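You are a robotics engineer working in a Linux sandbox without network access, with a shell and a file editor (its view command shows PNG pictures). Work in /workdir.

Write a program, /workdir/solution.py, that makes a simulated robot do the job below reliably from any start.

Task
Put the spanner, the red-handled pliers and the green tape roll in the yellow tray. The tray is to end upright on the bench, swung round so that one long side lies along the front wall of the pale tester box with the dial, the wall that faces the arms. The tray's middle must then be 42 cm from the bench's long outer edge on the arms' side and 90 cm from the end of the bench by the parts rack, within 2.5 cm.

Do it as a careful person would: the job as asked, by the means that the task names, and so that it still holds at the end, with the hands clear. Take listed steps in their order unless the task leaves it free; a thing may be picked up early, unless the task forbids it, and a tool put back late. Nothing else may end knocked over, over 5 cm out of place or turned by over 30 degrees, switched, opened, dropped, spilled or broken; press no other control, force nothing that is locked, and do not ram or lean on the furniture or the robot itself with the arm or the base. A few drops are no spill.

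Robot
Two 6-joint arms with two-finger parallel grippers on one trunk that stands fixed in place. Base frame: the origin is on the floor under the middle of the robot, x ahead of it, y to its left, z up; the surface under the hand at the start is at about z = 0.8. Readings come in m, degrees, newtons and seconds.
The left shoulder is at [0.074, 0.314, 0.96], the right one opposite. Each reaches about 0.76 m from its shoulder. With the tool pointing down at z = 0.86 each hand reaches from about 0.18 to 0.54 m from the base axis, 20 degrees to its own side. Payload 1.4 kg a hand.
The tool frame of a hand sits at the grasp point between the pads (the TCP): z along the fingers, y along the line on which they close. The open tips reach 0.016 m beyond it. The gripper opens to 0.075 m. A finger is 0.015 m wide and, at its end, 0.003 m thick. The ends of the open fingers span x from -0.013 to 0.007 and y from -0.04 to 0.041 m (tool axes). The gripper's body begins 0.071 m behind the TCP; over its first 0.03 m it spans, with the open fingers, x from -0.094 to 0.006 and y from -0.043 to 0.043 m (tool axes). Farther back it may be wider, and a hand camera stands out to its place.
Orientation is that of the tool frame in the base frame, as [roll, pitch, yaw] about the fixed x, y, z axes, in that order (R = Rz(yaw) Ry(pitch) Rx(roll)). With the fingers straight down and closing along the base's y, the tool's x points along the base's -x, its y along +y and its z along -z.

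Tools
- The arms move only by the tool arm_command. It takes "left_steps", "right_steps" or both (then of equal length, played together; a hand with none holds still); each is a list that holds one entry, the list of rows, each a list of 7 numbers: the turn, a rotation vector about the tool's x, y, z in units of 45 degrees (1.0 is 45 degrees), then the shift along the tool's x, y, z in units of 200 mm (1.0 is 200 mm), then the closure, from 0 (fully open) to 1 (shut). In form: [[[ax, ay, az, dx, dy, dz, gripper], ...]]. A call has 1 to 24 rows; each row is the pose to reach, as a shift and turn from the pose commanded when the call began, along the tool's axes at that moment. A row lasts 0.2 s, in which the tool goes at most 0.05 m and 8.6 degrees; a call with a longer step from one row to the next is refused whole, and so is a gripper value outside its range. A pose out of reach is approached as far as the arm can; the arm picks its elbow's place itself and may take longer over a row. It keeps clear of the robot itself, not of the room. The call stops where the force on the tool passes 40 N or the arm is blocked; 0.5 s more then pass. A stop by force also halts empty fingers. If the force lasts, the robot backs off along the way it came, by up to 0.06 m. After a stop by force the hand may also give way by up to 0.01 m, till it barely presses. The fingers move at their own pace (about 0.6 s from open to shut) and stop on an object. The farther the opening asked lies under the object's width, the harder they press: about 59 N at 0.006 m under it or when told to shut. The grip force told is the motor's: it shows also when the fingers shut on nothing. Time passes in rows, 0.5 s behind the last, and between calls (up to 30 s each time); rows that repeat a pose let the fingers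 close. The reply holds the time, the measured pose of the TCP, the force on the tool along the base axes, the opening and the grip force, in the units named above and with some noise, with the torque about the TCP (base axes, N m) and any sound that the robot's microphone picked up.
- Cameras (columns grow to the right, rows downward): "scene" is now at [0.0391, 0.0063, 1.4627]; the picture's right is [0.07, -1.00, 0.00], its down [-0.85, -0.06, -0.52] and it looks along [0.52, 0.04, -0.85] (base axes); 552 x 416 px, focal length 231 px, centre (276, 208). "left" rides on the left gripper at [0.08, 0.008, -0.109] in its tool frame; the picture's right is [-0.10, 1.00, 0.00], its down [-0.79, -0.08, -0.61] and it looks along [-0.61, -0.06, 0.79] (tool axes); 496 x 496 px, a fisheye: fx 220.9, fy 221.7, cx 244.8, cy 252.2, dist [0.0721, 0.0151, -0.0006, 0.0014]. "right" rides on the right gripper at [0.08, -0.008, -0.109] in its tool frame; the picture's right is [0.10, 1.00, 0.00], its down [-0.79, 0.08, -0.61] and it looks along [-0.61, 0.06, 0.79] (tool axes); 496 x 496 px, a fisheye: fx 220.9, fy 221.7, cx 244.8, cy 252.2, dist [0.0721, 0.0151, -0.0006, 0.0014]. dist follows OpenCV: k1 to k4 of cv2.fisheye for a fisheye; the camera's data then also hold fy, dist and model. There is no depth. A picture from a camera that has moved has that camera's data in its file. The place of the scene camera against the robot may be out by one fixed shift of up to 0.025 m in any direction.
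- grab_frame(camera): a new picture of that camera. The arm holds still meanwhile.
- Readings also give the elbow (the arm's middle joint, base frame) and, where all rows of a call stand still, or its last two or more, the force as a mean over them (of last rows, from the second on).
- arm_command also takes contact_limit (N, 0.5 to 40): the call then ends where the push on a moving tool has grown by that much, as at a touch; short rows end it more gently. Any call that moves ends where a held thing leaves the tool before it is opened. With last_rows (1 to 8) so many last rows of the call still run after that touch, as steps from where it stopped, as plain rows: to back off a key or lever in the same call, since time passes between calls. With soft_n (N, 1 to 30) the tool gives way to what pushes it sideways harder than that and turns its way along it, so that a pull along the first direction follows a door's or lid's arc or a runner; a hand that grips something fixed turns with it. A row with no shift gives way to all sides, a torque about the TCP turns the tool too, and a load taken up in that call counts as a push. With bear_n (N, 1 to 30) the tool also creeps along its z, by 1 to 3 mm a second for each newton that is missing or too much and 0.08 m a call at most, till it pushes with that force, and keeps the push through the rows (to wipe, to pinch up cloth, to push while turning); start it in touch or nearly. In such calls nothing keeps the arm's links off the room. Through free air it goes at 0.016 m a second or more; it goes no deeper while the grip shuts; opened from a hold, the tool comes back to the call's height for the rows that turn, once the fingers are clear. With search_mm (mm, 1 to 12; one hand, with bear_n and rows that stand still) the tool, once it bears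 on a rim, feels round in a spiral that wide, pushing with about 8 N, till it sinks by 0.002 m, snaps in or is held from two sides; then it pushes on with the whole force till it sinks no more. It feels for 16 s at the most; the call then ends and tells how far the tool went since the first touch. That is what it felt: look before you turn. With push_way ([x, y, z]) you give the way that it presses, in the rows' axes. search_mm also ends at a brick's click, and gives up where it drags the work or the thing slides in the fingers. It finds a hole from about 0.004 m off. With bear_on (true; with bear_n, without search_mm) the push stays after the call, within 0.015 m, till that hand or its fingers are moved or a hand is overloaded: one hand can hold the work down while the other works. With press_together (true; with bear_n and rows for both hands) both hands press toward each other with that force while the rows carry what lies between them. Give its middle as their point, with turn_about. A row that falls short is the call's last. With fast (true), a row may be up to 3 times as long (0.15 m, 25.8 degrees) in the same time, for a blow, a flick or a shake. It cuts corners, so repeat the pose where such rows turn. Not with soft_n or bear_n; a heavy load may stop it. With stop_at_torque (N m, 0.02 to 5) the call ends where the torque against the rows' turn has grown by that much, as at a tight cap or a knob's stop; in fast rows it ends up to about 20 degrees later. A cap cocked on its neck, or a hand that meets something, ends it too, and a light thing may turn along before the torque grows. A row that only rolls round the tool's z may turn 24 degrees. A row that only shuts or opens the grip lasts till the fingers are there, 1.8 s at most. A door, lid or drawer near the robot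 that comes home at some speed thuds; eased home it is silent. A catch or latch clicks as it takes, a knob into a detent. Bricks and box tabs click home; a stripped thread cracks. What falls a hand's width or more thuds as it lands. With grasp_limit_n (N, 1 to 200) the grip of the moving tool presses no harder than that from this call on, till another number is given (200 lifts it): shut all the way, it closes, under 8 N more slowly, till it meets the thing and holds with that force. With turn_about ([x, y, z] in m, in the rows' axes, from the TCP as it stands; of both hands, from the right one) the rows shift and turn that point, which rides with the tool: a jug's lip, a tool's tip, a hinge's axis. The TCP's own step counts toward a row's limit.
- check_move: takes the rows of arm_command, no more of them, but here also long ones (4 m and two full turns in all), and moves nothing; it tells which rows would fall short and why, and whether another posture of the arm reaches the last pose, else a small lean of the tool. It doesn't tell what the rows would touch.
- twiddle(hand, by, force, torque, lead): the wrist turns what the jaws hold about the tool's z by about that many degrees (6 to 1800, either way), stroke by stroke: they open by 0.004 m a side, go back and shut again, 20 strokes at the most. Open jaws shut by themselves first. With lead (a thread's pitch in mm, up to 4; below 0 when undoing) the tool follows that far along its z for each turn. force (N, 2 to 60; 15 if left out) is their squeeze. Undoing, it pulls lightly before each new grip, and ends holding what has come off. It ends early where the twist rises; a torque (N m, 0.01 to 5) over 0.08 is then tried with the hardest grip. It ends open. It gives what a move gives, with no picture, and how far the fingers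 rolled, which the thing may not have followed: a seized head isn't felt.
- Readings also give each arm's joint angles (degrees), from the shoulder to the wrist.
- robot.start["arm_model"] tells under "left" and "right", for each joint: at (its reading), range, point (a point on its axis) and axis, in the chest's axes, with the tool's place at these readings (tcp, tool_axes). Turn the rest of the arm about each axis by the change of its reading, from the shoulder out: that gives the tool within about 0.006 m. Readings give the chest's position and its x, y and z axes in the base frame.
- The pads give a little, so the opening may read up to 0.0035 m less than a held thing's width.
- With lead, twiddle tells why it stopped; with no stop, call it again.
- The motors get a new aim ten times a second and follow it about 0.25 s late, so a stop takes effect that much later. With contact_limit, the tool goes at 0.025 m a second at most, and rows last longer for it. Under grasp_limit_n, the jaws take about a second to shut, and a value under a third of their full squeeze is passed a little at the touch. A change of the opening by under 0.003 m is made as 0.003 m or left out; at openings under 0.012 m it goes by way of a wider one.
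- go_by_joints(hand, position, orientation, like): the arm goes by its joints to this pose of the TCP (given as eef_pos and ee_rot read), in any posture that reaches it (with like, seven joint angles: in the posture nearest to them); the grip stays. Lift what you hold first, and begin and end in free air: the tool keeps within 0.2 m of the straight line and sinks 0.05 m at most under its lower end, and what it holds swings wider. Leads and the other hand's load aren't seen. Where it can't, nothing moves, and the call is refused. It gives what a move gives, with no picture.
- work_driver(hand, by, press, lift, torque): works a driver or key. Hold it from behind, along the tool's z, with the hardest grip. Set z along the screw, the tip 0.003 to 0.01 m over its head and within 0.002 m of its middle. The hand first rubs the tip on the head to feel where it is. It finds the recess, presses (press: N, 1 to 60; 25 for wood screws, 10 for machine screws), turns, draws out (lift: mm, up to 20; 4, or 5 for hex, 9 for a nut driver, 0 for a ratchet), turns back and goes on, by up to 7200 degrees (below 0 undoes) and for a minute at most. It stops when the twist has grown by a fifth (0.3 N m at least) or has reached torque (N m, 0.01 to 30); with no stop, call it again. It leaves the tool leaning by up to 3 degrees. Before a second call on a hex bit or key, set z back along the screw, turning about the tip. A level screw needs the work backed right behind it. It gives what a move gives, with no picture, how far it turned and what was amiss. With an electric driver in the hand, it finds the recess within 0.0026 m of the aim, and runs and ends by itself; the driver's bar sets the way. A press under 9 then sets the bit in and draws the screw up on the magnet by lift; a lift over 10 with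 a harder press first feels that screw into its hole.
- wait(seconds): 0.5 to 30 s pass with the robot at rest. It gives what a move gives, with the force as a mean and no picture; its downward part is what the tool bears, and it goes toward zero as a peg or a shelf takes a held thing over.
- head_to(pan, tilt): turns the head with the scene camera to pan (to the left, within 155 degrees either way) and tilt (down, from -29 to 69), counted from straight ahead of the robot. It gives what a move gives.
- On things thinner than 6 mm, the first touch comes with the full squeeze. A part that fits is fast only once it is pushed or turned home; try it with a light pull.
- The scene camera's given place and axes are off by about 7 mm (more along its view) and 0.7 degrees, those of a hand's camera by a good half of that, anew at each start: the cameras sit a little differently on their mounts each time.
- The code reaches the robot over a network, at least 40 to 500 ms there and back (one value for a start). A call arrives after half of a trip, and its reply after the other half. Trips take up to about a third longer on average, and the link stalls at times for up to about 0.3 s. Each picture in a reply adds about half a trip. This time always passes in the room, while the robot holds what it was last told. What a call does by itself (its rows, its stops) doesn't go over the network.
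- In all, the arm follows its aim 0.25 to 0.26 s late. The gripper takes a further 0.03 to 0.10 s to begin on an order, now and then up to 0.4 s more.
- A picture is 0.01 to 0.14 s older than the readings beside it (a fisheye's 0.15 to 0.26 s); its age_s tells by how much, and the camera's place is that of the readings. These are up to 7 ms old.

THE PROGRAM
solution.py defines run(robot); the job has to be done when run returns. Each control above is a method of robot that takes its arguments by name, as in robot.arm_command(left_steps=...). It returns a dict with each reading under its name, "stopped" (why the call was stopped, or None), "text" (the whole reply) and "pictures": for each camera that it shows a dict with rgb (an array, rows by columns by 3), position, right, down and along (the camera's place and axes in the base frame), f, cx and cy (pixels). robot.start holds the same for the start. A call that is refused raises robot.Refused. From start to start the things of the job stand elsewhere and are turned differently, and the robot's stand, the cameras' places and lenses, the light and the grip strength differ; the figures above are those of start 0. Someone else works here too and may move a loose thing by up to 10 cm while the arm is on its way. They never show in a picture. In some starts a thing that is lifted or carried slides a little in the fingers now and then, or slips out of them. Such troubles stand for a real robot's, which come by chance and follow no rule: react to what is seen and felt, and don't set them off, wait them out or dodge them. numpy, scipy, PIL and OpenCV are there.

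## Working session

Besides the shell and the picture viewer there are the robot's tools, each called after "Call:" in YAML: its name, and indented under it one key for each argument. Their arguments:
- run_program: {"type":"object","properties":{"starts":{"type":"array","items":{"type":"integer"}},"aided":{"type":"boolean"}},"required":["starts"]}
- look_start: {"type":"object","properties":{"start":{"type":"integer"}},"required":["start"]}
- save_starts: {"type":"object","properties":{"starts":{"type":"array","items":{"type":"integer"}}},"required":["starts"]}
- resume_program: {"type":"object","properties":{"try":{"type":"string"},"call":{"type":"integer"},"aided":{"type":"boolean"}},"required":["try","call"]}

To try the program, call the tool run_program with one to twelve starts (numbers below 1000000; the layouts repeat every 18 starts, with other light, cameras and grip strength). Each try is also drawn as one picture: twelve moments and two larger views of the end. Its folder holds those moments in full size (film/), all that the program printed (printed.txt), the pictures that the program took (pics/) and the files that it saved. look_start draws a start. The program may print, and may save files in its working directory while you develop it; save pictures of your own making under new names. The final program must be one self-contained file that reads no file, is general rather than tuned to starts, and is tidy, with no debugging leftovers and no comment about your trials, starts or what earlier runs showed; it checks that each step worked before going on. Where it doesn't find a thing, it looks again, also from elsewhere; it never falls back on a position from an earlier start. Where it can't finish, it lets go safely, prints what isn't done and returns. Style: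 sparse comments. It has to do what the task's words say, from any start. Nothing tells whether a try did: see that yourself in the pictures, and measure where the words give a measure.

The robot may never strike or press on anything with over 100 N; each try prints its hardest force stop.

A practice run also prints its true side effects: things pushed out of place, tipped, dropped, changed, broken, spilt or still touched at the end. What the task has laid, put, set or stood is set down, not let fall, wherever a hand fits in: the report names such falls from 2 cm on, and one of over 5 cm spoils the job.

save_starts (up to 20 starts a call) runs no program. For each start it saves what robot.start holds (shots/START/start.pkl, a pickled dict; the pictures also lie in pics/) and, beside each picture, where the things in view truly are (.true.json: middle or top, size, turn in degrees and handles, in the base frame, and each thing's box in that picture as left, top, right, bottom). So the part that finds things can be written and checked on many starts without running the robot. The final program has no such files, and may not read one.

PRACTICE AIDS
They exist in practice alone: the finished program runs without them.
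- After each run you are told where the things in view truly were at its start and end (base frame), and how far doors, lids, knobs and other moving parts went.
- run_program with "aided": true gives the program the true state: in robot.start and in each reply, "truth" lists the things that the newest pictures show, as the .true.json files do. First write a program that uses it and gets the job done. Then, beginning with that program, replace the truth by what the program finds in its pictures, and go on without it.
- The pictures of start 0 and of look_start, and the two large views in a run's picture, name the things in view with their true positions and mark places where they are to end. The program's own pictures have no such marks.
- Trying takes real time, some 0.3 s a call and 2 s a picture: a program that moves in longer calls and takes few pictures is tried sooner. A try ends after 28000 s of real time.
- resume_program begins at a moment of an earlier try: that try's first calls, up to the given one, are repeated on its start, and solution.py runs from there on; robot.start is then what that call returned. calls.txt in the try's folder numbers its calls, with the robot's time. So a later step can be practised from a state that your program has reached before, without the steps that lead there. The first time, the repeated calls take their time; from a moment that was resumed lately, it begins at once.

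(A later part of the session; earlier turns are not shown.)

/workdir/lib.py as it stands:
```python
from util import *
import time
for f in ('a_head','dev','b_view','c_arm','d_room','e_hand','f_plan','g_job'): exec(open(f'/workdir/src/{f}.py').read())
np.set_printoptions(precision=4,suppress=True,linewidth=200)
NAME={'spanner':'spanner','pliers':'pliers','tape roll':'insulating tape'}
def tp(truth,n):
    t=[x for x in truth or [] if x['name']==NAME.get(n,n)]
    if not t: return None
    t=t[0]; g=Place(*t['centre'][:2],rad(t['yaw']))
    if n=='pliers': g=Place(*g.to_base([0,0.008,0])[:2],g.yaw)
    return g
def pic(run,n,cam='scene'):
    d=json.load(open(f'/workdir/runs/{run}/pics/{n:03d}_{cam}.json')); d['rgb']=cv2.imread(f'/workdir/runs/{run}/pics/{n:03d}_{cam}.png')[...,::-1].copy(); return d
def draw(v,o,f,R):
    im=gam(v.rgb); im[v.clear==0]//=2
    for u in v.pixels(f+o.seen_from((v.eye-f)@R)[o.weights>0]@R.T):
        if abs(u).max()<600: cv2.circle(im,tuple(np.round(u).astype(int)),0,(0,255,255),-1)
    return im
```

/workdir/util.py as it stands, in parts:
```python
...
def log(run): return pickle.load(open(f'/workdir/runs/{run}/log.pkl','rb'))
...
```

Call:
run_program:
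  starts: [54,55,56,57,59,60,61,62,63,64]

```text
start 54: the program ran to its end; ended at 358 s after 154 calls; force stops 0; side effects: none; picture: runs/021_start54/film.png
truly, at the start (base frame, m): spanner middle [0.414, 0.453, 0.804], turned -80.0 degrees; parts tray middle [0.52, 0.02, 0.845], turned -65.0 degrees; pliers middle [0.374, 0.277, 0.808], turned 3.0 degrees; insulating tape middle [0.399, -0.208, 0.809], turned -28.0 degrees; bench end top [0.87, 0.27, 0.8], turned -90.0 degrees; long bolt middle [0.418, -0.347, 0.893], turned -86.0 degrees; tub at the bench end middle [0.59, -0.22, 0.821], turned -90.0 degrees; finished motor middle [0.375, -0.397, 0.875], turned -86.0 degrees; pump cord middle [0.525, -0.402, 1.021]; long bolt middle [0.325, -0.354, 0.893], turned -86.0 degrees; motor cover middle [0.375, -0.397, 0.996], turned -86.0 degrees; finished motor middle [0.373, -0.528, 0.875], turned -82.0 degrees; pump cord middle [0.554, -0.567, 0.987]; screw tub middle [0.611, -0.558, 0.817], turned -90.0 degrees; waiting motor's plug middle [0.782, -0.19, 0.812], turned -91.0 degrees; cord hank middle [0.626, -0.417, 1.262], turned -90.0 degrees
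truly, at the end (base frame, m): spanner middle [0.684, 0.035, 0.808], turned -118.0 degrees; parts tray middle [0.693, 0.014, 0.845], turned -90.0 degrees; pliers middle [0.705, -0.01, 0.814], turned -69.0 degrees; insulating tape middle [0.662, -0.03, 0.818], turned -37.0 degrees; motor cover middle [0.375, -0.397, 0.996], turned -86.0 degrees; long bolt middle [0.332, -0.447, 0.893], turned -86.0 degrees; long bolt middle [0.325, -0.354, 0.893], turned -86.0 degrees; long bolt middle [0.32, -0.488, 0.893], turned -82.0 degrees; motor cover middle [0.373, -0.528, 0.996], turned -82.0 degrees; long bolt middle [0.333, -0.581, 0.893], turned -82.0 degrees; finished motor middle [0.375, -0.397, 0.875], turned -86.0 degrees; long bolt middle [0.321, -0.604, 0.893], turned -93.0 degrees; long bolt middle [0.413, -0.475, 0.893], turned -82.0 degrees; finished motor middle [0.373, -0.528, 0.875], turned -82.0 degrees; long bolt middle [0.418, -0.347, 0.893], turned -86.0 degrees; motor cover middle [0.365, -0.653, 0.996], turned -93.0 degrees
truly, parts that move: tester switch turns from 0 (shut) to 44 (open) degrees: -0 at the start, -0 to -0 on the way, -0 at the end; test button slides from 0 (shut) to 4 (open) mm: -0 at the start, -0 to -0 on the way, -0 at the end

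start 55: the program ran to its end; ended at 894 s after 387 calls; force stops 0; side effects: none; picture: runs/021_start55/film.png
truly, at the start (base frame, m): spanner middle [0.401, 0.405, 0.804], turned 175.0 degrees; parts tray middle [0.52, 0.02, 0.845], turned -65.0 degrees; pliers middle [0.373, 0.254, 0.808], turned 14.0 degrees; insulating tape middle [0.476, -0.227, 0.809], turned -149.0 degrees; bench end top [0.87, 0.27, 0.8], turned -90.0 degrees; long bolt middle [0.418, -0.347, 0.893], turned -86.0 degrees; tub at the bench end middle [0.59, -0.22, 0.821], turned -90.0 degrees; finished motor middle [0.375, -0.397, 0.875], turned -86.0 degrees; pump cord middle [0.525, -0.402, 1.021]; long bolt middle [0.325, -0.354, 0.893], turned -86.0 degrees; motor cover middle [0.375, -0.397, 0.996], turned -86.0 degrees; long bolt middle [0.32, -0.488, 0.893], turned -82.0 degrees; finished motor middle [0.373, -0.528, 0.875], turned -82.0 degrees; motor cover middle [0.373, -0.528, 0.996], turned -82.0 degrees; pump cord middle [0.554, -0.567, 0.987]; screw tub middle [0.611, -0.558, 0.817], turned -90.0 degrees
truly, at the end (base frame, m): spanner middle [0.685, 0.037, 0.808], turned -120.0 degrees; parts tray middle [0.695, 0.011, 0.845], turned -90.0 degrees; pliers middle [0.681, -0.003, 0.815], turned -68.0 degrees; insulating tape middle [0.399, -0.126, 0.809], turned -149.0 degrees; motor cover middle [0.375, -0.397, 0.996], turned -86.0 degrees; long bolt middle [0.325, -0.354, 0.893], turned -86.0 degrees; long bolt middle [0.332, -0.447, 0.893], turned -86.0 degrees; long bolt middle [0.32, -0.488, 0.893], turned -82.0 degrees; motor cover middle [0.373, -0.528, 0.996], turned -82.0 degrees; finished motor middle [0.375, -0.397, 0.875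], turned -86.0 degrees; long bolt middle [0.333, -0.581, 0.893], turned -82.0 degrees; long bolt middle [0.321, -0.604, 0.893], turned -93.0 degrees; long bolt middle [0.413, -0.475, 0.893], turned -82.0 degrees; long bolt middle [0.418, -0.347, 0.893], turned -86.0 degrees; long bolt middle [0.425, -0.44, 0.893], turned -86.0 degrees; finished motor middle [0.373, -0.528, 0.875], turned -82.0 degrees
truly, parts that move: test button slides from 0 (shut) to 4 (open) mm: -0 at the start, -0 to -0 on the way, -0 at the end
Setback: the tape roll would not go down into the tray.
Setback: the tape roll would not go down into the tray.
Setback: the tape roll would not go down into the tray.
Setback: the tape roll would not go down into the tray.
Setback: the hand camera does not show the tape roll.
Not done: putting the tape roll in the tray.

start 56: the program ran to its end; ended at 470 s after 193 calls; force stops 0; side effects: none; picture: runs/021_start56/film.png
truly, at the start (base frame, m): spanner middle [0.43, 0.353, 0.804], turned 143.0 degrees; parts tray middle [0.47, -0.03, 0.845], turned -65.0 degrees; pliers middle [0.38, 0.201, 0.808], turned -2.0 degrees; insulating tape middle [0.407, -0.27, 0.809], turned 43.0 degrees; bench end top [0.82, 0.22, 0.8], turned -90.0 degrees; long bolt middle [0.368, -0.397, 0.893], turned -86.0 degrees; long bolt middle [0.275, -0.404, 0.893], turned -86.0 degrees; finished motor middle [0.325, -0.447, 0.875], turned -86.0 degrees; tub at the bench end middle [0.54, -0.27, 0.821], turned -90.0 degrees; motor cover middle [0.325, -0.447, 0.996], turned -86.0 degrees; long bolt middle [0.573, 0.247, 0.898], turned -90.0 degrees; pump cord middle [0.475, -0.452, 1.021]; long bolt middle [0.282, -0.497, 0.893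], turned -86.0 degrees; long bolt middle [0.573, 0.153, 0.898], turned -90.0 degrees; open motor middle [0.62, 0.38, 0.875], turned -90.0 degrees; waiting motor middle [0.62, 0.2, 0.875], turned -90.0 degrees
truly, at the end (base frame, m): spanner middle [0.652, -0.019, 0.808], turned -127.0 degrees; parts tray middle [0.644, -0.039, 0.845], turned -90.0 degrees; pliers middle [0.639, -0.045, 0.817], turned -59.0 degrees; insulating tape middle [0.657, 0.006, 0.829], turned 11.0 degrees; motor cover middle [0.325, -0.447, 0.996], turned -86.0 degrees; long bolt middle [0.275, -0.404, 0.893], turned -86.0 degrees; long bolt middle [0.282, -0.497, 0.893], turned -86.0 degrees; long bolt middle [0.27, -0.538, 0.893], turned -82.0 degrees; motor cover middle [0.323, -0.578, 0.996], turned -82.0 degrees; finished motor middle [0.325, -0.447, 0.875], turned -86.0 degrees; long bolt middle [0.368, -0.397, 0.893], turned -86.0 degrees; long bolt middle [0.283, -0.631, 0.893], turned -82.0 degrees; finished motor middle [0.323, -0.578, 0.875], turned -82.0 degrees; long bolt middle [0.271, -0.654, 0.893], turned -93.0 degrees; pump cord middle [0.475, -0.452, 1.021]; motor cover middle [0.315, -0.703, 0.996], turned -93.0 degrees
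truly, parts that move: test button slides from 0 (shut) to 4 (open) mm: -0 at the start, -0 to -0 on the way, -0 at the end
Setback: a move was stopped: stopped in row 6 (left hand): the held thing left the tool; the commanded pose is now the measured one.

start 57: the program ran to its end; ended at 444 s after 167 calls; force stops 0; side effects: none; picture: runs/021_start57/film.png
truly, at the start (base frame, m): spanner middle [0.514, 0.352, 0.804], turned -99.0 degrees; parts tray middle [0.52, 0.02, 0.845], turned -65.0 degrees; pliers middle [0.375, 0.243, 0.808], turned -14.0 degrees; insulating tape middle [0.362, -0.286, 0.809], turned -102.0 degrees; bench end top [0.87, 0.27, 0.8], turned -90.0 degrees; long bolt middle [0.418, -0.347, 0.893], turned -86.0 degrees; tub at the bench end middle [0.59, -0.22, 0.821], turned -90.0 degrees; finished motor middle [0.375, -0.397, 0.875], turned -86.0 degrees; pump cord middle [0.525, -0.402, 1.021]; long bolt middle [0.325, -0.354, 0.893], turned -86.0 degrees; motor cover middle [0.375, -0.397, 0.996], turned -86.0 degrees; long bolt middle [0.32, -0.488, 0.893], turned -82.0 degrees; finished motor middle [0.373, -0.528, 0.875], turned -82.0 degrees; motor cover middle [0.373, -0.528, 0.996], turned -82.0 degrees; pump cord middle [0.554, -0.567, 0.987]; screw tub middle [0.611, -0.558, 0.817], turned -90.0 degrees
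truly, at the end (base frame, m): spanner middle [0.696, 0.026, 0.808], turned -123.0 degrees; parts tray middle [0.694, 0.007, 0.845], turned -90.0 degrees; pliers middle [0.709, -0.007, 0.814], turned -77.0 degrees; insulating tape middle [0.709, 0.055, 0.833], turned 51.0 degrees; motor cover middle [0.375, -0.397, 0.996], turned -86.0 degrees; long bolt middle [0.332, -0.447, 0.893], turned -86.0 degrees; long bolt middle [0.32, -0.488, 0.893], turned -82.0 degrees; long bolt middle [0.325, -0.354, 0.893], turned -86.0 degrees; motor cover middle [0.373, -0.528, 0.996], turned -82.0 degrees; long bolt middle [0.333, -0.581, 0.893], turned -82.0 degrees; finished motor middle [0.375, -0.397, 0.875], turned -86.0 degrees; long bolt middle [0.321, -0.604, 0.893], turned -93.0 degrees; long bolt middle [0.413, -0.475, 0.893], turned -82.0 degrees; finished motor middle [0.373, -0.528, 0.875], turned -82.0 degrees; long bolt middle [0.418, -0.347, 0.893], turned -86.0 degrees; motor cover middle [0.365, -0.653, 0.996], turned -93.0 degrees
truly, parts that move: test button slides from 0 (shut) to 4 (open) mm: -0 at the start, -0 to -0 on the way, -0 at the end
Setback: the tray does not follow the hand.

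start 59: the program ran to its end; ended at 476 s after 177 calls; force stops 0; side effects: none; picture: runs/021_start59/film.png
truly, at the start (base frame, m): spanner middle [0.472, 0.439, 0.804], turned -129.0 degrees; parts tray middle [0.52, 0.02, 0.845], turned -65.0 degrees; pliers middle [0.466, 0.249, 0.808], turned -2.0 degrees; insulating tape middle [0.407, -0.224, 0.809], turned -56.0 degrees; bench end top [0.87, 0.27, 0.8], turned -90.0 degrees; long bolt middle [0.418, -0.347, 0.893], turned -86.0 degrees; tub at the bench end middle [0.59, -0.22, 0.821], turned -90.0 degrees; finished motor middle [0.375, -0.397, 0.875], turned -86.0 degrees; pump cord middle [0.525, -0.402, 1.021]; long bolt middle [0.325, -0.354, 0.893], turned -86.0 degrees; motor cover middle [0.375, -0.397, 0.996], turned -86.0 degrees; long bolt middle [0.32, -0.488, 0.893], turned -82.0 degrees; finished motor middle [0.373, -0.528, 0.875], turned -82.0 degrees; motor cover middle [0.373, -0.528, 0.996], turned -82.0 degrees; pump cord middle [0.554, -0.567, 0.987]; screw tub middle [0.611, -0.558, 0.817], turned -90.0 degrees
truly, at the end (base frame, m): spanner middle [0.696, 0.055, 0.808], turned 116.0 degrees; parts tray middle [0.696, 0.011, 0.845], turned -90.0 degrees; pliers middle [0.672, -0.01, 0.812], turned -69.0 degrees; insulating tape middle [0.706, -0.004, 0.826], turned -113.0 degrees; motor cover middle [0.375, -0.397, 0.996], turned -86.0 degrees; long bolt middle [0.32, -0.488, 0.893], turned -82.0 degrees; long bolt middle [0.332, -0.447, 0.893], turned -86.0 degrees; long bolt middle [0.325, -0.354, 0.893], turned -86.0 degrees; motor cover middle [0.373, -0.528, 0.996], turned -82.0 degrees; long bolt middle [0.333, -0.581, 0.893], turned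 -82.0 degrees; long bolt middle [0.321, -0.604, 0.893], turned -93.0 degrees; finished motor middle [0.375, -0.397, 0.875], turned -86.0 degrees; long bolt middle [0.413, -0.475, 0.893], turned -82.0 degrees; finished motor middle [0.373, -0.528, 0.875], turned -82.0 degrees; long bolt middle [0.418, -0.347, 0.893], turned -86.0 degrees; motor cover middle [0.365, -0.653, 0.996], turned -93.0 degrees
truly, parts that move: socket bit turns from 0 (shut) to 360 (open) degrees: 0 at the start, 0 to 0 on the way, 0 at the end; throttle lever turns from 0 (shut) to 11 (open) degrees: -0 at the start, -0 to -0 on the way, -0 at the end; tester switch turns from 0 (shut) to 44 (open) degrees: -0 at the start, -0 to -0 on the way, -0 at the end; test button slides from 0 (shut) to 4 (open) mm: -0 at the start, -0 to -0 on the way, -0 at the end
Setback: the hand camera does not show the spanner.

start 60: the program ran to its end; ended at 351 s after 147 calls; force stops 0; side effects: none; picture: runs/021_start60/film.png
truly, at the start (base frame, m): spanner middle [0.449, 0.426, 0.804], turned -133.0 degrees; parts tray middle [0.47, -0.03, 0.845], turned -65.0 degrees; pliers middle [0.351, 0.208, 0.808], turned -179.0 degrees; insulating tape middle [0.378, -0.3, 0.809], turned 132.0 degrees; bench end top [0.82, 0.22, 0.8], turned -90.0 degrees; long bolt middle [0.368, -0.397, 0.893], turned -86.0 degrees; long bolt middle [0.275, -0.404, 0.893], turned -86.0 degrees; tub at the bench end middle [0.54, -0.27, 0.821], turned -90.0 degrees; finished motor middle [0.325, -0.447, 0.875], turned -86.0 degrees; long bolt middle [0.573, 0.247, 0.898], turned -90.0 degrees; motor cover middle [0.325, -0.447, 0.996], turned -86.0 degrees; pump cord middle [0.475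, -0.452, 1.021]; long bolt middle [0.573, 0.153, 0.898], turned -90.0 degrees; open motor middle [0.62, 0.38, 0.875], turned -90.0 degrees; waiting motor middle [0.62, 0.2, 0.875], turned -90.0 degrees; motor cover middle [0.62, 0.2, 0.996], turned -90.0 degrees
truly, at the end (base frame, m): spanner middle [0.646, -0.018, 0.808], turned -131.0 degrees; parts tray middle [0.646, -0.043, 0.845], turned -90.0 degrees; pliers middle [0.66, -0.048, 0.813], turned 119.0 degrees; insulating tape middle [0.65, -0.08, 0.83], turned 38.0 degrees; motor cover middle [0.325, -0.447, 0.996], turned -86.0 degrees; long bolt middle [0.275, -0.404, 0.893], turned -86.0 degrees; long bolt middle [0.282, -0.497, 0.893], turned -86.0 degrees; long bolt middle [0.27, -0.538, 0.893], turned -82.0 degrees; motor cover middle [0.323, -0.578, 0.996], turned -82.0 degrees; finished motor middle [0.325, -0.447, 0.875], turned -86.0 degrees; long bolt middle [0.368, -0.397, 0.893], turned -86.0 degrees; finished motor middle [0.323, -0.578, 0.875], turned -82.0 degrees; pump cord middle [0.475, -0.452, 1.021]; motor cover middle [0.315, -0.703, 0.996], turned -93.0 degrees; finished motor middle [0.315, -0.703, 0.875], turned -93.0 degrees; long bolt middle [0.266, -0.747, 0.893], turned -93.0 degrees
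truly, parts that move: tester switch turns from 0 (shut) to 44 (open) degrees: -0 at the start, -0 to -0 on the way, -0 at the end; test button slides from 0 (shut) to 4 (open) mm: -0 at the start, -0 to -0 on the way, -0 at the end

start 61: the simulator could not run this start; take another

start 62: the program ran to its end; ended at 406 s after 173 calls; force stops 0; side effects: none; picture: runs/021_start62/film.png
truly, at the start (base frame, m): spanner middle [0.397, 0.447, 0.804], turned 113.0 degrees; parts tray middle [0.52, 0.02, 0.845], turned -65.0 degrees; pliers middle [0.432, 0.271, 0.808], turned 148.0 degrees; insulating tape middle [0.342, -0.265, 0.809], turned -101.0 degrees; bench end top [0.87, 0.27, 0.8], turned -90.0 degrees; long bolt middle [0.418, -0.347, 0.893], turned -86.0 degrees; tub at the bench end middle [0.59, -0.22, 0.821], turned -90.0 degrees; finished motor middle [0.375, -0.397, 0.875], turned -86.0 degrees; pump cord middle [0.525, -0.402, 1.021]; motor cover middle [0.375, -0.397, 0.996], turned -86.0 degrees; long bolt middle [0.325, -0.354, 0.893], turned -86.0 degrees; long bolt middle [0.623, 0.297, 0.898], turned -90.0 degrees; long bolt middle [0.623, 0.203, 0.898], turned -90.0 degrees; finished motor middle [0.373, -0.528, 0.875], turned -82.0 degrees; motor cover middle [0.373, -0.528, 0.996], turned -82.0 degrees; waiting motor middle [0.67, 0.25, 0.875], turned -90.0 degrees
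truly, at the end (base frame, m): spanner middle [0.683, 0.028, 0.808], turned 60.0 degrees; parts tray middle [0.697, 0.006, 0.845], turned -90.0 degrees; pliers middle [0.72, -0.007, 0.812], turned 70.0 degrees; insulating tape middle [0.71, 0.006, 0.828], turned 125.0 degrees; motor cover middle [0.375, -0.397, 0.996], turned -86.0 degrees; long bolt middle [0.32, -0.488, 0.893], turned -82.0 degrees; long bolt middle [0.332, -0.447, 0.893], turned -86.0 degrees; long bolt middle [0.325, -0.354, 0.893], turned -86.0 degrees; motor cover middle [0.373, -0.528, 0.996], turned -82.0 degrees; long bolt middle [0.333, -0.581, 0.893], turned -82.0 degrees; long bolt middle [0.321, -0.604, 0.893], turned -93.0 degrees; finished motor middle [0.375, -0.397, 0.875], turned -86.0 degrees; finished motor middle [0.373, -0.528, 0.875], turned -82.0 degrees; long bolt middle [0.413, -0.475, 0.893], turned -82.0 degrees; motor cover middle [0.365, -0.653, 0.996], turned -93.0 degrees; long bolt middle [0.418, -0.347, 0.893], turned -86.0 degrees
truly, parts that move: test button slides from 0 (shut) to 4 (open) mm: -0 at the start, -0 to -0 on the way, -0 at the end
Setback: the tray does not follow the hand.

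start 63: the program ran to its end; ended at 362 s after 154 calls; force stops 0; side effects: none; picture: runs/021_start63/film.png
truly, at the start (base frame, m): spanner middle [0.348, 0.372, 0.804], turned 17.0 degrees; parts tray middle [0.47, -0.03, 0.845], turned -65.0 degrees; pliers middle [0.383, 0.214, 0.808], turned -176.0 degrees; insulating tape middle [0.29, -0.288, 0.809], turned 82.0 degrees; bench end top [0.82, 0.22, 0.8], turned -90.0 degrees; long bolt middle [0.368, -0.397, 0.893], turned -86.0 degrees; tub at the bench end middle [0.54, -0.27, 0.821], turned -90.0 degrees; long bolt middle [0.275, -0.404, 0.893], turned -86.0 degrees; finished motor middle [0.325, -0.447, 0.875], turned -86.0 degrees; long bolt middle [0.573, 0.247, 0.898], turned -90.0 degrees; motor cover middle [0.325, -0.447, 0.996], turned -86.0 degrees; pump cord middle [0.475, -0.452, 1.021]; long bolt middle [0.573, 0.153, 0.898], turned -90.0 degrees; open motor middle [0.62, 0.38, 0.875], turned -90.0 degrees; waiting motor middle [0.62, 0.2, 0.875], turned -90.0 degrees; motor cover middle [0.62, 0.2, 0.996], turned -90.0 degrees
truly, at the end (base frame, m): spanner middle [0.647, -0.044, 0.808], turned -60.0 degrees; parts tray middle [0.646, -0.044, 0.845], turned -90.0 degrees; pliers middle [0.665, -0.058, 0.818], turned 60.0 degrees; insulating tape middle [0.644, -0.057, 0.833], turned -11.0 degrees; motor cover middle [0.325, -0.447, 0.996], turned -86.0 degrees; long bolt middle [0.275, -0.404, 0.893], turned -86.0 degrees; long bolt middle [0.282, -0.497, 0.893], turned -86.0 degrees; long bolt middle [0.27, -0.538, 0.893], turned -82.0 degrees; motor cover middle [0.323, -0.578, 0.996], turned -82.0 degrees; finished motor middle [0.325, -0.447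, 0.875], turned -86.0 degrees; long bolt middle [0.368, -0.397, 0.893], turned -86.0 degrees; finished motor middle [0.323, -0.578, 0.875], turned -82.0 degrees; pump cord middle [0.475, -0.452, 1.021]; long bolt middle [0.271, -0.654, 0.893], turned -93.0 degrees; motor cover middle [0.315, -0.703, 0.996], turned -93.0 degrees; finished motor middle [0.315, -0.703, 0.875], turned -93.0 degrees
truly, parts that move: tester switch turns from 0 (shut) to 44 (open) degrees: -0 at the start, -0 to -0 on the way, -0 at the end; test button slides from 0 (shut) to 4 (open) mm: -0 at the start, -0 to -0 on the way, -0 at the end

start 64: the program ran to its end; ended at 392 s after 148 calls; force stops 0; side effects: none; picture: runs/021_start64/film.png
truly, at the start (base frame, m): spanner middle [0.425, 0.447, 0.804], turned -52.0 degrees; parts tray middle [0.52, 0.07, 0.845], turned -65.0 degrees; pliers middle [0.425, 0.321, 0.808], turned -8.0 degrees; insulating tape middle [0.375, -0.197, 0.809], turned -25.0 degrees; long bolt middle [0.418, -0.297, 0.893], turned -86.0 degrees; long bolt middle [0.325, -0.304, 0.893], turned -86.0 degrees; finished motor middle [0.375, -0.347, 0.875], turned -86.0 degrees; motor cover middle [0.375, -0.347, 0.996], turned -86.0 degrees; long bolt middle [0.332, -0.397, 0.893], turned -86.0 degrees; tub at the bench end middle [0.59, -0.17, 0.821], turned -90.0 degrees; long bolt middle [0.32, -0.438, 0.893], turned -82.0 degrees; pump cord middle [0.525, -0.352, 1.021]; long bolt middle [0.623, 0.347, 0.898], turned -90.0 degrees; long bolt middle [0.623, 0.253, 0.898], turned -90.0 degrees; finished motor middle [0.373, -0.478, 0.875], turned -82.0 degrees; waiting motor middle [0.67, 0.3, 0.875], turned -90.0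 degrees
truly, at the end (base frame, m): spanner middle [0.692, 0.066, 0.808], turned 62.0 degrees; parts tray middle [0.695, 0.057, 0.845], turned -90.0 degrees; pliers middle [0.689, 0.049, 0.818], turned -69.0 degrees; insulating tape middle [0.662, -0.005, 0.818], turned -50.0 degrees; long bolt middle [0.32, -0.438, 0.893], turned -82.0 degrees; motor cover middle [0.373, -0.478, 0.996], turned -82.0 degrees; motor cover middle [0.375, -0.347, 0.996], turned -86.0 degrees; long bolt middle [0.332, -0.397, 0.893], turned -86.0 degrees; long bolt middle [0.325, -0.304, 0.893], turned -86.0 degrees; long bolt middle [0.333, -0.531, 0.893], turned -82.0 degrees; long bolt middle [0.321, -0.554, 0.893], turned -93.0 degrees; motor cover middle [0.365, -0.603, 0.996], turned -93.0 degrees; finished motor middle [0.373, -0.478, 0.875], turned -82.0 degrees; finished motor middle [0.375, -0.347, 0.875], turned -86.0 degrees; long bolt middle [0.413, -0.425, 0.893], turned -82.0 degrees; long bolt middle [0.418, -0.297, 0.893], turned -86.0 degrees
truly, parts that move: test button slides from 0 (shut) to 4 (open) mm: -0 at the start, -0 to -0 on the way, -0 at the end
```

```bash
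cd /workdir && python3 show.py 021_start55 0 9999 q | cut -c1-150 | sed -n 1,200p | awk 'NR>20' | head -70
```

```text
71 shift now_cost=0.0 best_cost=0.4 then=0.3 best=[0.497 -0.008 -1.050 0.800 0.000]
75 sight#12 pliers [0.373 0.263 0.803] 13 s0.97 q1.00 e0.03
79 sight#13 pliers [0.371 0.263 0.806] 13 s0.97 q0.99 e0.03
84 sight#14 pliers [0.371 0.262 0.806] 13 s0.94 q0.97 e0.03
88 RELEASE left [0.516 -0.003 0.821] (-45 24 1) c1.7
105 contents seen=1.0 area=[35.800 25.680 0.000]
110 scene tape roll [0.476 -0.232] 0 s0.93
111 GRASP right [0.473 -0.232 0.817] (0 8 0) c2.6
112 shift now_cost=6.3 best_cost=0.9 then=0.7 best=[0.477 0.022 -1.312 0.800 0.000]
117 sight#19 tape roll [0.484 -0.221 0.809] 9 s0.98 q0.89 e0.03
122 sight#20 tape roll [0.507 -0.237 0.792] 4 s0.00 q0.00 e0.03
123 sight#20 tape roll [0.443 -0.144 0.805] 3 s0.98 q0.89 e0.14
127 GRASP right [0.436 -0.148 0.820] (30 40 0) c5.6
128 shift now_cost=6.2 best_cost=2.7 then=1.9 best=[0.497 0.052 -1.050 0.800 0.000]
132 sight#22 tape roll [0.434 -0.136 0.818] -13 s0.94 q0.92 e0.03
137 sight#23 tape roll [0.431 -0.139 0.815] 4 s0.88 q0.90 e0.03
141 sight#24 tape roll [0.431 -0.144 0.813] -0 s0.61 q0.66 e0.03
142 sight#24 tape roll [0.431 -0.144 0.813] -0 s0.61 q0.66 e0.12
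146 RELEASE right [0.504 0.069 0.819] (95 45 -5) c3.3
155 RELEASE right [0.504 0.069 0.819] (95 45 -5) c3.3
164 RELEASE right [0.504 0.069 0.819] (95 45 -5) c3.3
173 RELEASE right [0.504 0.069 0.819] (95 45 -5) c3.3
182 trouble text=the tape roll would not go down into the tray
195 scene tape roll [0.434 -0.150] 0 s0.95
200 contents seen=1.0 area=[36.240 25.800 0.000]
201 GRASP right [0.427 -0.154 0.815] (30 40 0) c4.0
202 shift now_cost=1.9 best_cost=1.8 then=1.0 best=[0.497 0.052 -1.050 0.800 0.000]
209 sight#31 tape roll [0.436 -0.129 0.818] -1 s0.89 q0.94 e0.03
214 sight#32 tape roll [0.433 -0.131 0.814] -6 s0.90 q0.99 e0.03
218 sight#33 tape roll [0.432 -0.135 0.813] 0 s0.57 q0.56 e0.03
219 sight#33 tape roll [0.432 -0.135 0.813] 0 s0.57 q0.56 e0.12
223 RELEASE right [0.506 0.070 0.819] (95 45 -6) c3.2
232 RELEASE right [0.506 0.070 0.819] (95 45 -6) c3.2
241 RELEASE right [0.506 0.070 0.819] (95 45 -6) c3.2
250 RELEASE right [0.506 0.070 0.819] (95 45 -6) c3.2
260 trouble text=the tape roll would not go down into the tray
273 scene tape roll [0.438 -0.142] 0 s0.92
278 contents seen=1.0 area=[36.360 25.960 0.000]
279 GRASP right [0.431 -0.146 0.815] (30 40 0) c5.7
280 shift now_cost=6.4 best_cost=2.3 then=1.7 best=[0.497 0.067 -1.050 0.800 0.000]
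287 sight#40 tape roll [0.441 -0.121 0.818] -12 s0.91 q0.94 e0.03
292 sight#41 tape roll [0.438 -0.123 0.815] -10 s0.90 q0.94 e0.03
296 sight#42 tape roll [0.438 -0.127 0.813] -0 s0.56 q0.57 e0.03
297 sight#42 tape roll [0.438 -0.127 0.813] -0 s0.56 q0.57 e0.12
301 RELEASE right [0.506 0.070 0.819] (95 45 -6) c3.3
310 RELEASE right [0.506 0.070 0.819] (95 45 -6) c3.3
319 RELEASE right [0.506 0.070 0.819] (95 45 -6) c3.3
328 RELEASE right [0.506 0.070 0.819] (95 45 -6) c3.3
337 trouble text=the tape roll would not go down into the tray
350 scene tape roll [0.442 -0.134] 0 s0.83
355 contents seen=1.0 area=[36.400 25.440 0.000]
356 GRASP right [0.435 -0.137 0.819] (30 40 -7) c7.8
357 shift now_cost=6.4 best_cost=3.1 then=1.1 best=[0.517 0.037 -1.050 0.800 0.000]
364 sight#49 tape roll [0.446 -0.112 0.818] -12 s0.91 q0.92 e0.03
369 sight#50 tape roll [0.442 -0.113 0.814] 5 s0.89 q0.90 e0.03
373 sight#51 tape roll [0.442 -0.116 0.813] -7 s0.62 q0.61 e0.03
374 sight#51 tape roll [0.442 -0.116 0.813] 3 s0.62 q0.62 e0.12
378 RELEASE right [0.511 0.062 0.823] (95 41 -7) c3.0
387 RELEASE right [0.511 0.062 0.823] (95 41 -7) c3.0
398 RELEASE right [0.506 0.072 0.823] (95 41 -7) c3.0
410 RELEASE right [0.507 0.072 0.823] (95 41 -7) c3.0
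420 trouble text=the tape roll would not go down into the tray
433 scene tape roll [0.446 -0.126] 0 s0.75
438 contents seen=1.0 area=[36.120 25.880 0.000]
439 GRASP left [0.446 -0.125 0.822] (-165 -10 7) c9.9
440 shift now_cost=3.4 best_cost=1.8 then=0.7 best=[0.517 0.037 -1.050 0.800 0.000]
445 sight#58 tape roll [0.450 -0.127 0.812] 15 s0.67 q0.65 e0.03
446 sight#58 tape roll [0.450 -0.128 0.811] -0 s0.66 q0.63 e0.14
451 sight#59 tape roll [0.449 -0.128 0.805] 5 s0.53 q0.52 e0.03
452 sight#59 tape roll [0.449 -0.128 0.805] -3 s0.53 q0.52 e0.14
```

View /workdir/runs/021_start55/film.png

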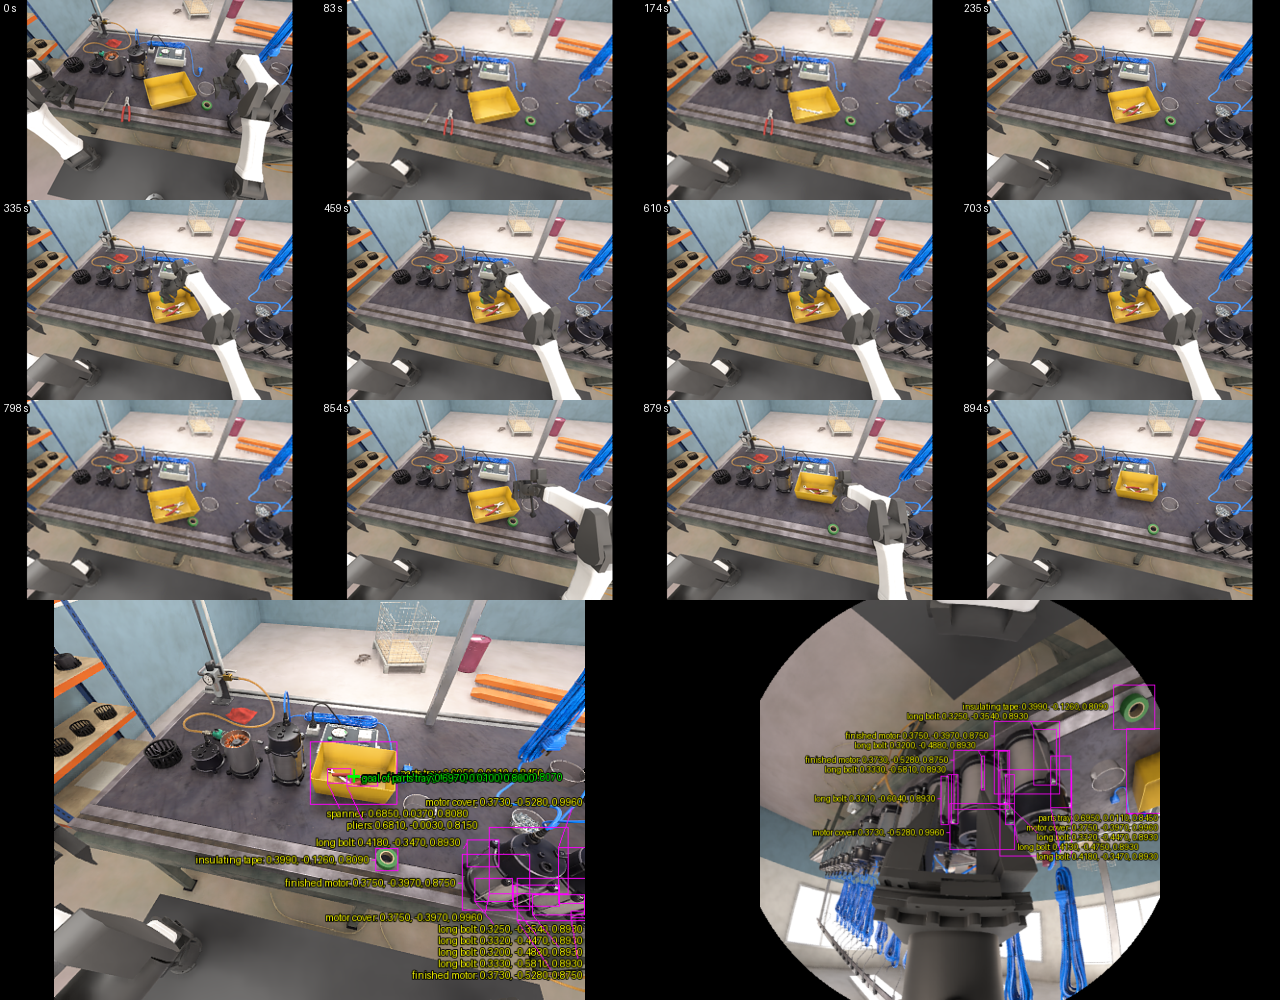

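```bash
cd /workdir && python3 show.py 021_start55 126 183 | cut -c1-150; python3 show.py 021_start55 378 420 | cut -c1-150 | grep -v shot
```

```text
126 tray [0.520 0.016 0.800] -65 s0.97 q1.00
127 GRASP right [0.436 -0.148 0.820] (30 40 0) c5.6
128 shift now_cost=6.2 best_cost=2.7 then=1.9 best=[0.497 0.052 -1.050 0.800 0.000]
129 261s r n3 [0.479 -0.221 0.910] (0 7 0) w0.0750 F[-1, 0, -1]   
130 264s r n13 [0.436 -0.149 0.932] (29 40 0) w0.0750 F[2, 0, 1]   
131 shot#22 right
132 sight#22 tape roll [0.434 -0.136 0.818] -13 s0.94 q0.92 e0.03
133 269s r n14 [0.428 -0.139 0.896] (31 41 0) w0.0750 F[-1, -1, 2] B  
134 271s r n7 [0.427 -0.139 0.875] (30 41 0) w0.0750 F[0, 0, 2] B  
135 272s r n3 [0.425 -0.139 0.865] (30 39 0) w0.0750 F[0, 0, 2]   
136 shot#23 right
137 sight#23 tape roll [0.431 -0.139 0.815] 4 s0.88 q0.90 e0.03
138 277s r n11 [0.425 -0.142 0.833] (30 40 0) w0.0750 F[0, 1, 2] B  
139 279s r n4 [0.425 -0.142 0.830] (30 40 0) w0.0749 F[-2, 0, 6] B  
140 shot#24 right
141 sight#24 tape roll [0.431 -0.144 0.813] -0 s0.61 q0.66 e0.03
142 sight#24 tape roll [0.431 -0.144 0.813] -0 s0.61 q0.66 e0.12
143 282s r n3 [0.426 -0.141 0.830] (30 41 0) w0.0614 F[-1, -1, 4]   
144 285s r n8 [0.422 -0.143 0.922] (30 39 0) w0.0614 F[1, -1, -3]   
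145 286s r n3 [0.426 -0.141 0.941] (30 39 0) w0.0614 F[1, -2, -2]   
146 RELEASE right [0.504 0.069 0.819] (95 45 -5) c3.3
147 290s r n15 [0.508 0.063 0.956] (94 45 -7) w0.0614 F[-1, 0, -2]   
148 291s r n2 [0.505 0.071 0.945] (95 45 -6) w0.0614 F[4, 2, 2]   
149 shot#25 scene
150 tray [0.521 0.016 0.800] -65 s0.65 q0.67
151 295s r n14 [0.501 0.069 0.890] (95 44 -4) w0.0614 F[7, 4, 1] B  
152 298s r n14 [0.503 0.070 0.858] (95 45 -5) w0.0614 F[11, 6, 2] B  
153 301s r n12 [0.504 0.070 0.857] (95 46 -5) w0.0611 F[0, 0, 4] B  
154 303s r n7 [0.506 0.070 0.933] (94 46 -6) w0.0614 F[-8, -4, -2]   
155 RELEASE right [0.504 0.069 0.819] (95 45 -5) c3.3
156 304s r n2 [0.505 0.069 0.949] (95 45 -7) w0.0614 F[1, 1, 0]   
157 306s r n2 [0.505 0.068 0.939] (95 45 -5) w0.0614 F[6, 4, 3]   
158 shot#26 scene
159 tray [0.521 0.016 0.800] -65 s0.64 q0.67
160 309s r n14 [0.502 0.068 0.883] (95 44 -4) w0.0614 F[8, 4, 0] B  
161 313s r n14 [0.504 0.069 0.857] (95 45 -5) w0.0611 F[3, 2, 3] B  
162 316s r n12 [0.505 0.070 0.857] (95 46 -6) w0.0611 F[5, 2, 5] B  
163 318s r n7 [0.506 0.071 0.932] (95 46 -7) w0.0614 F[0, 0, -1]   
164 RELEASE right [0.504 0.069 0.819] (95 45 -5) c3.3
165 319s r n2 [0.504 0.069 0.947] (95 45 -6) w0.0614 F[-12, -6, -3]   
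166 320s r n2 [0.504 0.068 0.939] (95 44 -5) w0.0614 F[-10, -6, -3]   
167 shot#27 scene
168 tray [0.521 0.016 0.800] -65 s0.64 q0.66
169 324s r n14 [0.503 0.069 0.884] (95 44 -4) w0.0614 F[7, 3, 1] B  
170 328s r n14 [0.504 0.070 0.857] (95 45 -5) w0.0611 F[10, 4, 3] B  
171 330s r n12 [0.505 0.070 0.857] (95 45 -6) w0.0611 F[5, 2, 5] B  
172 332s r n7 [0.506 0.071 0.932] (95 46 -7) w0.0614 F[-7, -4, -1]   
173 RELEASE right [0.504 0.069 0.819] (95 45 -5) c3.3
174 334s r n2 [0.504 0.069 0.947] (95 45 -6) w0.0613 F[-13, -7, -4]   
175 335s r n2 [0.504 0.069 0.941] (95 44 -6) w0.0613 F[-12, -7, -3]   
176 shot#28 scene
177 tray [0.521 0.017 0.800] -65 s0.64 q0.67
178 339s r n14 [0.504 0.068 0.883] (95 44 -4) w0.0613 F[8, 4, 0] B  
179 342s r n14 [0.505 0.071 0.857] (94 45 -5) w0.0613 F[5, 2, 3] B  
180 345s r n12 [0.505 0.072 0.857] (95 46 -6) w0.0611 F[8, 4, 6] B  
181 347s r n7 [0.505 0.070 0.930] (95 46 -7) w0.0613 F[-9, -5, -2]   
182 trouble text=the tape roll would not go down into the tray
378 RELEASE right [0.511 0.062 0.823] (95 41 -7) c3.0
379 702s r n15 [0.514 0.062 0.969] (94 43 -11) w0.0625 F[-12, -6, -4]   
380 703s r n2 [0.509 0.062 0.945] (95 42 -9) w0.0625 F[-2, -2, -2]   
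382 tray [0.521 0.017 0.800] -65 s0.65 q0.67
383 707s r n14 [0.508 0.062 0.890] (95 41 -6) w0.0625 F[12, 6, 0] B  
384 710s r n14 [0.511 0.063 0.860] (95 41 -7) w0.0621 F[-3, -2, 1] B  
385 714s r n12 [0.512 0.065 0.859] (95 42 -8) w0.0620 F[3, 1, 5] B  
386 716s r n7 [0.513 0.064 0.933] (95 42 -9) w0.0624 F[-4, -2, -1]   
387 RELEASE right [0.511 0.062 0.823] (95 41 -7) c3.0
388 717s r n2 [0.511 0.062 0.942] (95 42 -9) w0.0624 F[-2, -1, -2]   
389 718s l n2 [0.120 0.452 1.071] (70 23 0) w0.0643 F[0, 0, 1]   
391 tray [0.521 0.017 0.800] -65 s0.65 q0.67
392 722s r n14 [0.509 0.062 0.901] (95 41 -7) w0.0624 F[1, 0, -1] B  
393 725s r n14 [0.511 0.063 0.865] (95 41 -7) w0.0624 F[-1, 0, 0] B  
394 728s r n14 [0.513 0.065 0.859] (95 42 -8) w0.0620 F[5, 2, 5] B  
395 731s r n11 [0.513 0.065 0.858] (95 42 -8) w0.0620 F[-11, -6, 3] B  
396 733s r n7 [0.511 0.062 0.923] (95 41 -7) w0.0624 F[-10, -6, -4]   
397 735s r n3 [0.513 0.064 0.928] (95 41 -8) w0.0624 F[-4, -4, -3]   
398 RELEASE right [0.506 0.072 0.823] (95 41 -7) c3.0
399 736s r n2 [0.506 0.071 0.952] (94 42 -9) w0.0624 F[12, 8, 2]   
400 737s r n2 [0.507 0.073 0.953] (94 43 -10) w0.0624 F[3, 2, 2]   
402 tray [0.522 0.017 0.800] -65 s0.64 q0.67
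403 741s r n14 [0.504 0.071 0.907] (95 41 -6) w0.0624 F[-7, -4, -1] B  
404 744s r n14 [0.506 0.073 0.864] (95 41 -6) w0.0623 F[4, 2, -1] B  
405 748s r n13 [0.507 0.073 0.860] (95 41 -7) w0.0619 F[6, 3, 4] B  
406 751s r n12 [0.508 0.074 0.859] (95 42 -8) w0.0619 F[2, 1, 6] B  
407 753s r n7 [0.508 0.072 0.927] (95 41 -8) w0.0623 F[-9, -6, -4]   
408 754s r n2 [0.508 0.073 0.926] (95 41 -8) w0.0623 F[3, 2, 0]   
409 755s r n2 [0.507 0.072 0.934] (95 41 -9) w0.0623 F[5, 2, -1]   
410 RELEASE right [0.507 0.072 0.823] (95 41 -7) c3.0
411 756s r n2 [0.507 0.072 0.954] (95 42 -10) w0.0623 F[13, 7, 2]   
412 757s r n2 [0.507 0.072 0.952] (94 43 -10) w0.0623 F[-1, 1, 0]   
414 tray [0.522 0.017 0.800] -65 s0.64 q0.67
415 761s r n14 [0.506 0.072 0.913] (95 41 -7) w0.0623 F[2, 0, 1] B  
416 764s r n14 [0.504 0.071 0.863] (95 40 -6) w0.0623 F[5, 3, 1] B  
417 768s r n13 [0.507 0.072 0.860] (95 41 -7) w0.0619 F[9, 3, 6] B  
418 770s r n6 [0.507 0.072 0.921] (95 42 -9) w0.0623 F[12, 7, 1]   
419 771s r n3 [0.507 0.072 0.952] (95 43 -10) w0.0623 F[-11, -6, -3]   
```

```bash
cd /workdir && cat lib.py | head -30 && cat > t34.py <<'E'
from lib import *
import glob,os,sys
rows=[]
for d in sorted(glob.glob('runs/0[12]*')):
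    run=os.path.basename(d)
    if not os.path.exists(d+'/log.pkl') or run<'013': continue
    L=log(run); off=None; rel=None; lastB=None; sight=None
    for i,e in enumerate(L):
        if e['tag']=='grasp': g=e['grasp']; gz=g['p'][2]; name=e['name']; hand=g['hand']; rel=None; pz=None
        if e['tag']=='sight': sight=e
        if e['tag']=='release':
            if rel is None: off=lastB-(0.817); 
            rel=e['grasp']; lastB=None
        if e['tag']=='move':
            if 'bear_n' in e['options']:
                try: lastB=e['now'][hand+'_eef_pos'][2]
                except NameError: pass
            elif rel is not None and lastB is not None and not rel.get('done'):
                rel['done']=1; rows.append((name,run,hand[0],off*1e3,(lastB-rel['p'][2])*1e3,rel['cost']))
        if e['tag']=='wallgrip': rel=None
for name in ('spanner','pliers','tape roll'):
    r=[x for x in rows if x[0]==name and x[1]!='021_start55']
    print(name,len(r)); print(' off ',np.round(sorted(x[3] for x in r)).astype(int).tolist()); print(' over',np.round(sorted(x[4] for x in r)).astype(int).tolist()); print(' net ',np.round(sorted(x[4]-x[3] for x in r)).astype(int).tolist())
E
python3 t34.py
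```

```text
from util import *
import time
for f in ('a_head','dev','b_view','c_arm','d_room','e_hand','f_plan','g_job'): exec(open(f'/workdir/src/{f}.py').read())
np.set_printoptions(precision=4,suppress=True,linewidth=200)
NAME={'spanner':'spanner','pliers':'pliers','tape roll':'insulating tape'}
def tp(truth,n):
    t=[x for x in truth or [] if x['name']==NAME.get(n,n)]
    if not t: return None
    t=t[0]; g=Place(*t['centre'][:2],rad(t['yaw']))
    if n=='pliers': g=Place(*g.to_base([0,0.008,0])[:2],g.yaw)
    return g
def pic(run,n,cam='scene'):
    d=json.load(open(f'/workdir/runs/{run}/pics/{n:03d}_{cam}.json')); d['rgb']=cv2.imread(f'/workdir/runs/{run}/pics/{n:03d}_{cam}.png')[...,::-1].copy(); return d
def draw(v,o,f,R):
    im=gam(v.rgb); im[v.clear==0]//=2
    for u in v.pixels(f+o.seen_from((v.eye-f)@R)[o.weights>0]@R.T):
        if abs(u).max()<600: cv2.circle(im,tuple(np.round(u).astype(int)),0,(0,255,255),-1)
    return im
spanner 43
 off  [-3, -3, -3, -3, -3, -2, -2, -2, -2, -2, -2, -2, -2, -2, -2, -2, -2, -1, -1, -1, -1, -1, -1, -1, -1, -1, -1, -1, -1, -1, -1, -1, 0, 0, 0, 0, 0, 1, 1, 1, 2, 4, 8]
 over [-3, -1, -1, -1, 0, 0, 0, 0, 0, 0, 0, 0, 0, 1, 1, 1, 1, 1, 1, 1, 1, 1, 1, 1, 1, 1, 1, 2, 2, 2, 2, 2, 2, 2, 2, 2, 2, 4, 4, 4, 4, 5, 9]
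 net  [-3, -1, -1, 0, 0, 0, 0, 0, 1, 1, 1, 2, 2, 2, 2, 2, 2, 2, 2, 2, 2, 2, 2, 2, 2, 3, 3, 3, 3, 3, 3, 3, 3, 3, 3, 4, 4, 4, 4, 4, 5, 7, 7]
pliers 46
 off  [-7, -5, -5, -4, -4, -4, -4, -4, -4, -2, -2, -2, -2, -1, -1, -1, -1, -1, -1, -1, -1, -1, 0, 0, 0, 0, 1, 1, 1, 1, 2, 3, 3, 3, 3, 3, 3, 3, 4, 5, 5, 5, 6, 7, 7, 7]
 over [-3, -1, 1, 3, 3, 3, 4, 4, 5, 5, 6, 6, 6, 7, 7, 7, 7, 7, 7, 7, 7, 7, 7, 7, 7, 7, 8, 8, 8, 8, 8, 8, 9, 9, 10, 11, 11, 11, 13, 13, 13, 14, 15, 42, 43, 45]
 net  [0, 1, 1, 2, 2, 3, 4, 4, 5, 5, 6, 6, 7, 7, 7, 7, 7, 7, 7, 7, 7, 8, 8, 8, 8, 8, 8, 8, 8, 8, 8, 8, 9, 9, 9, 10, 10, 10, 10, 11, 11, 12, 13, 38, 40, 41]
tape roll 54
 off  [-3, -2, -2, -2, -2, -2, -2, -2, -2, -2, -2, -2, -2, -1, -1, -1, -1, -1, -1, -1, -1, -1, -1, -1, -1, -1, -1, -1, 0, 0, 0, 0, 0, 0, 0, 0, 0, 1, 1, 1, 1, 1, 1, 2, 2, 4, 4, 4, 4, 5, 5, 5, 5, 9]
 over [-1, 3, 4, 5, 7, 16, 16, 18, 18, 19, 19, 19, 19, 19, 19, 19, 19, 20, 20, 20, 20, 21, 21, 21, 22, 23, 24, 24, 25, 26, 26, 26, 26, 26, 26, 27, 27, 27, 28, 29, 29, 31, 33, 34, 35, 36, 36, 36, 40, 40, 40, 40, 40, 40]
 net  [-2, -2, 6, 7, 7, 11, 12, 15, 16, 17, 19, 19, 19, 19, 19, 20, 21, 21, 21, 21, 21, 21, 21, 22, 22, 22, 23, 23, 23, 23, 23, 24, 24, 25, 27, 28, 28, 28, 28, 28, 28, 30, 31, 32, 35, 37, 37, 37, 40, 41, 41, 41, 41, 41]
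```

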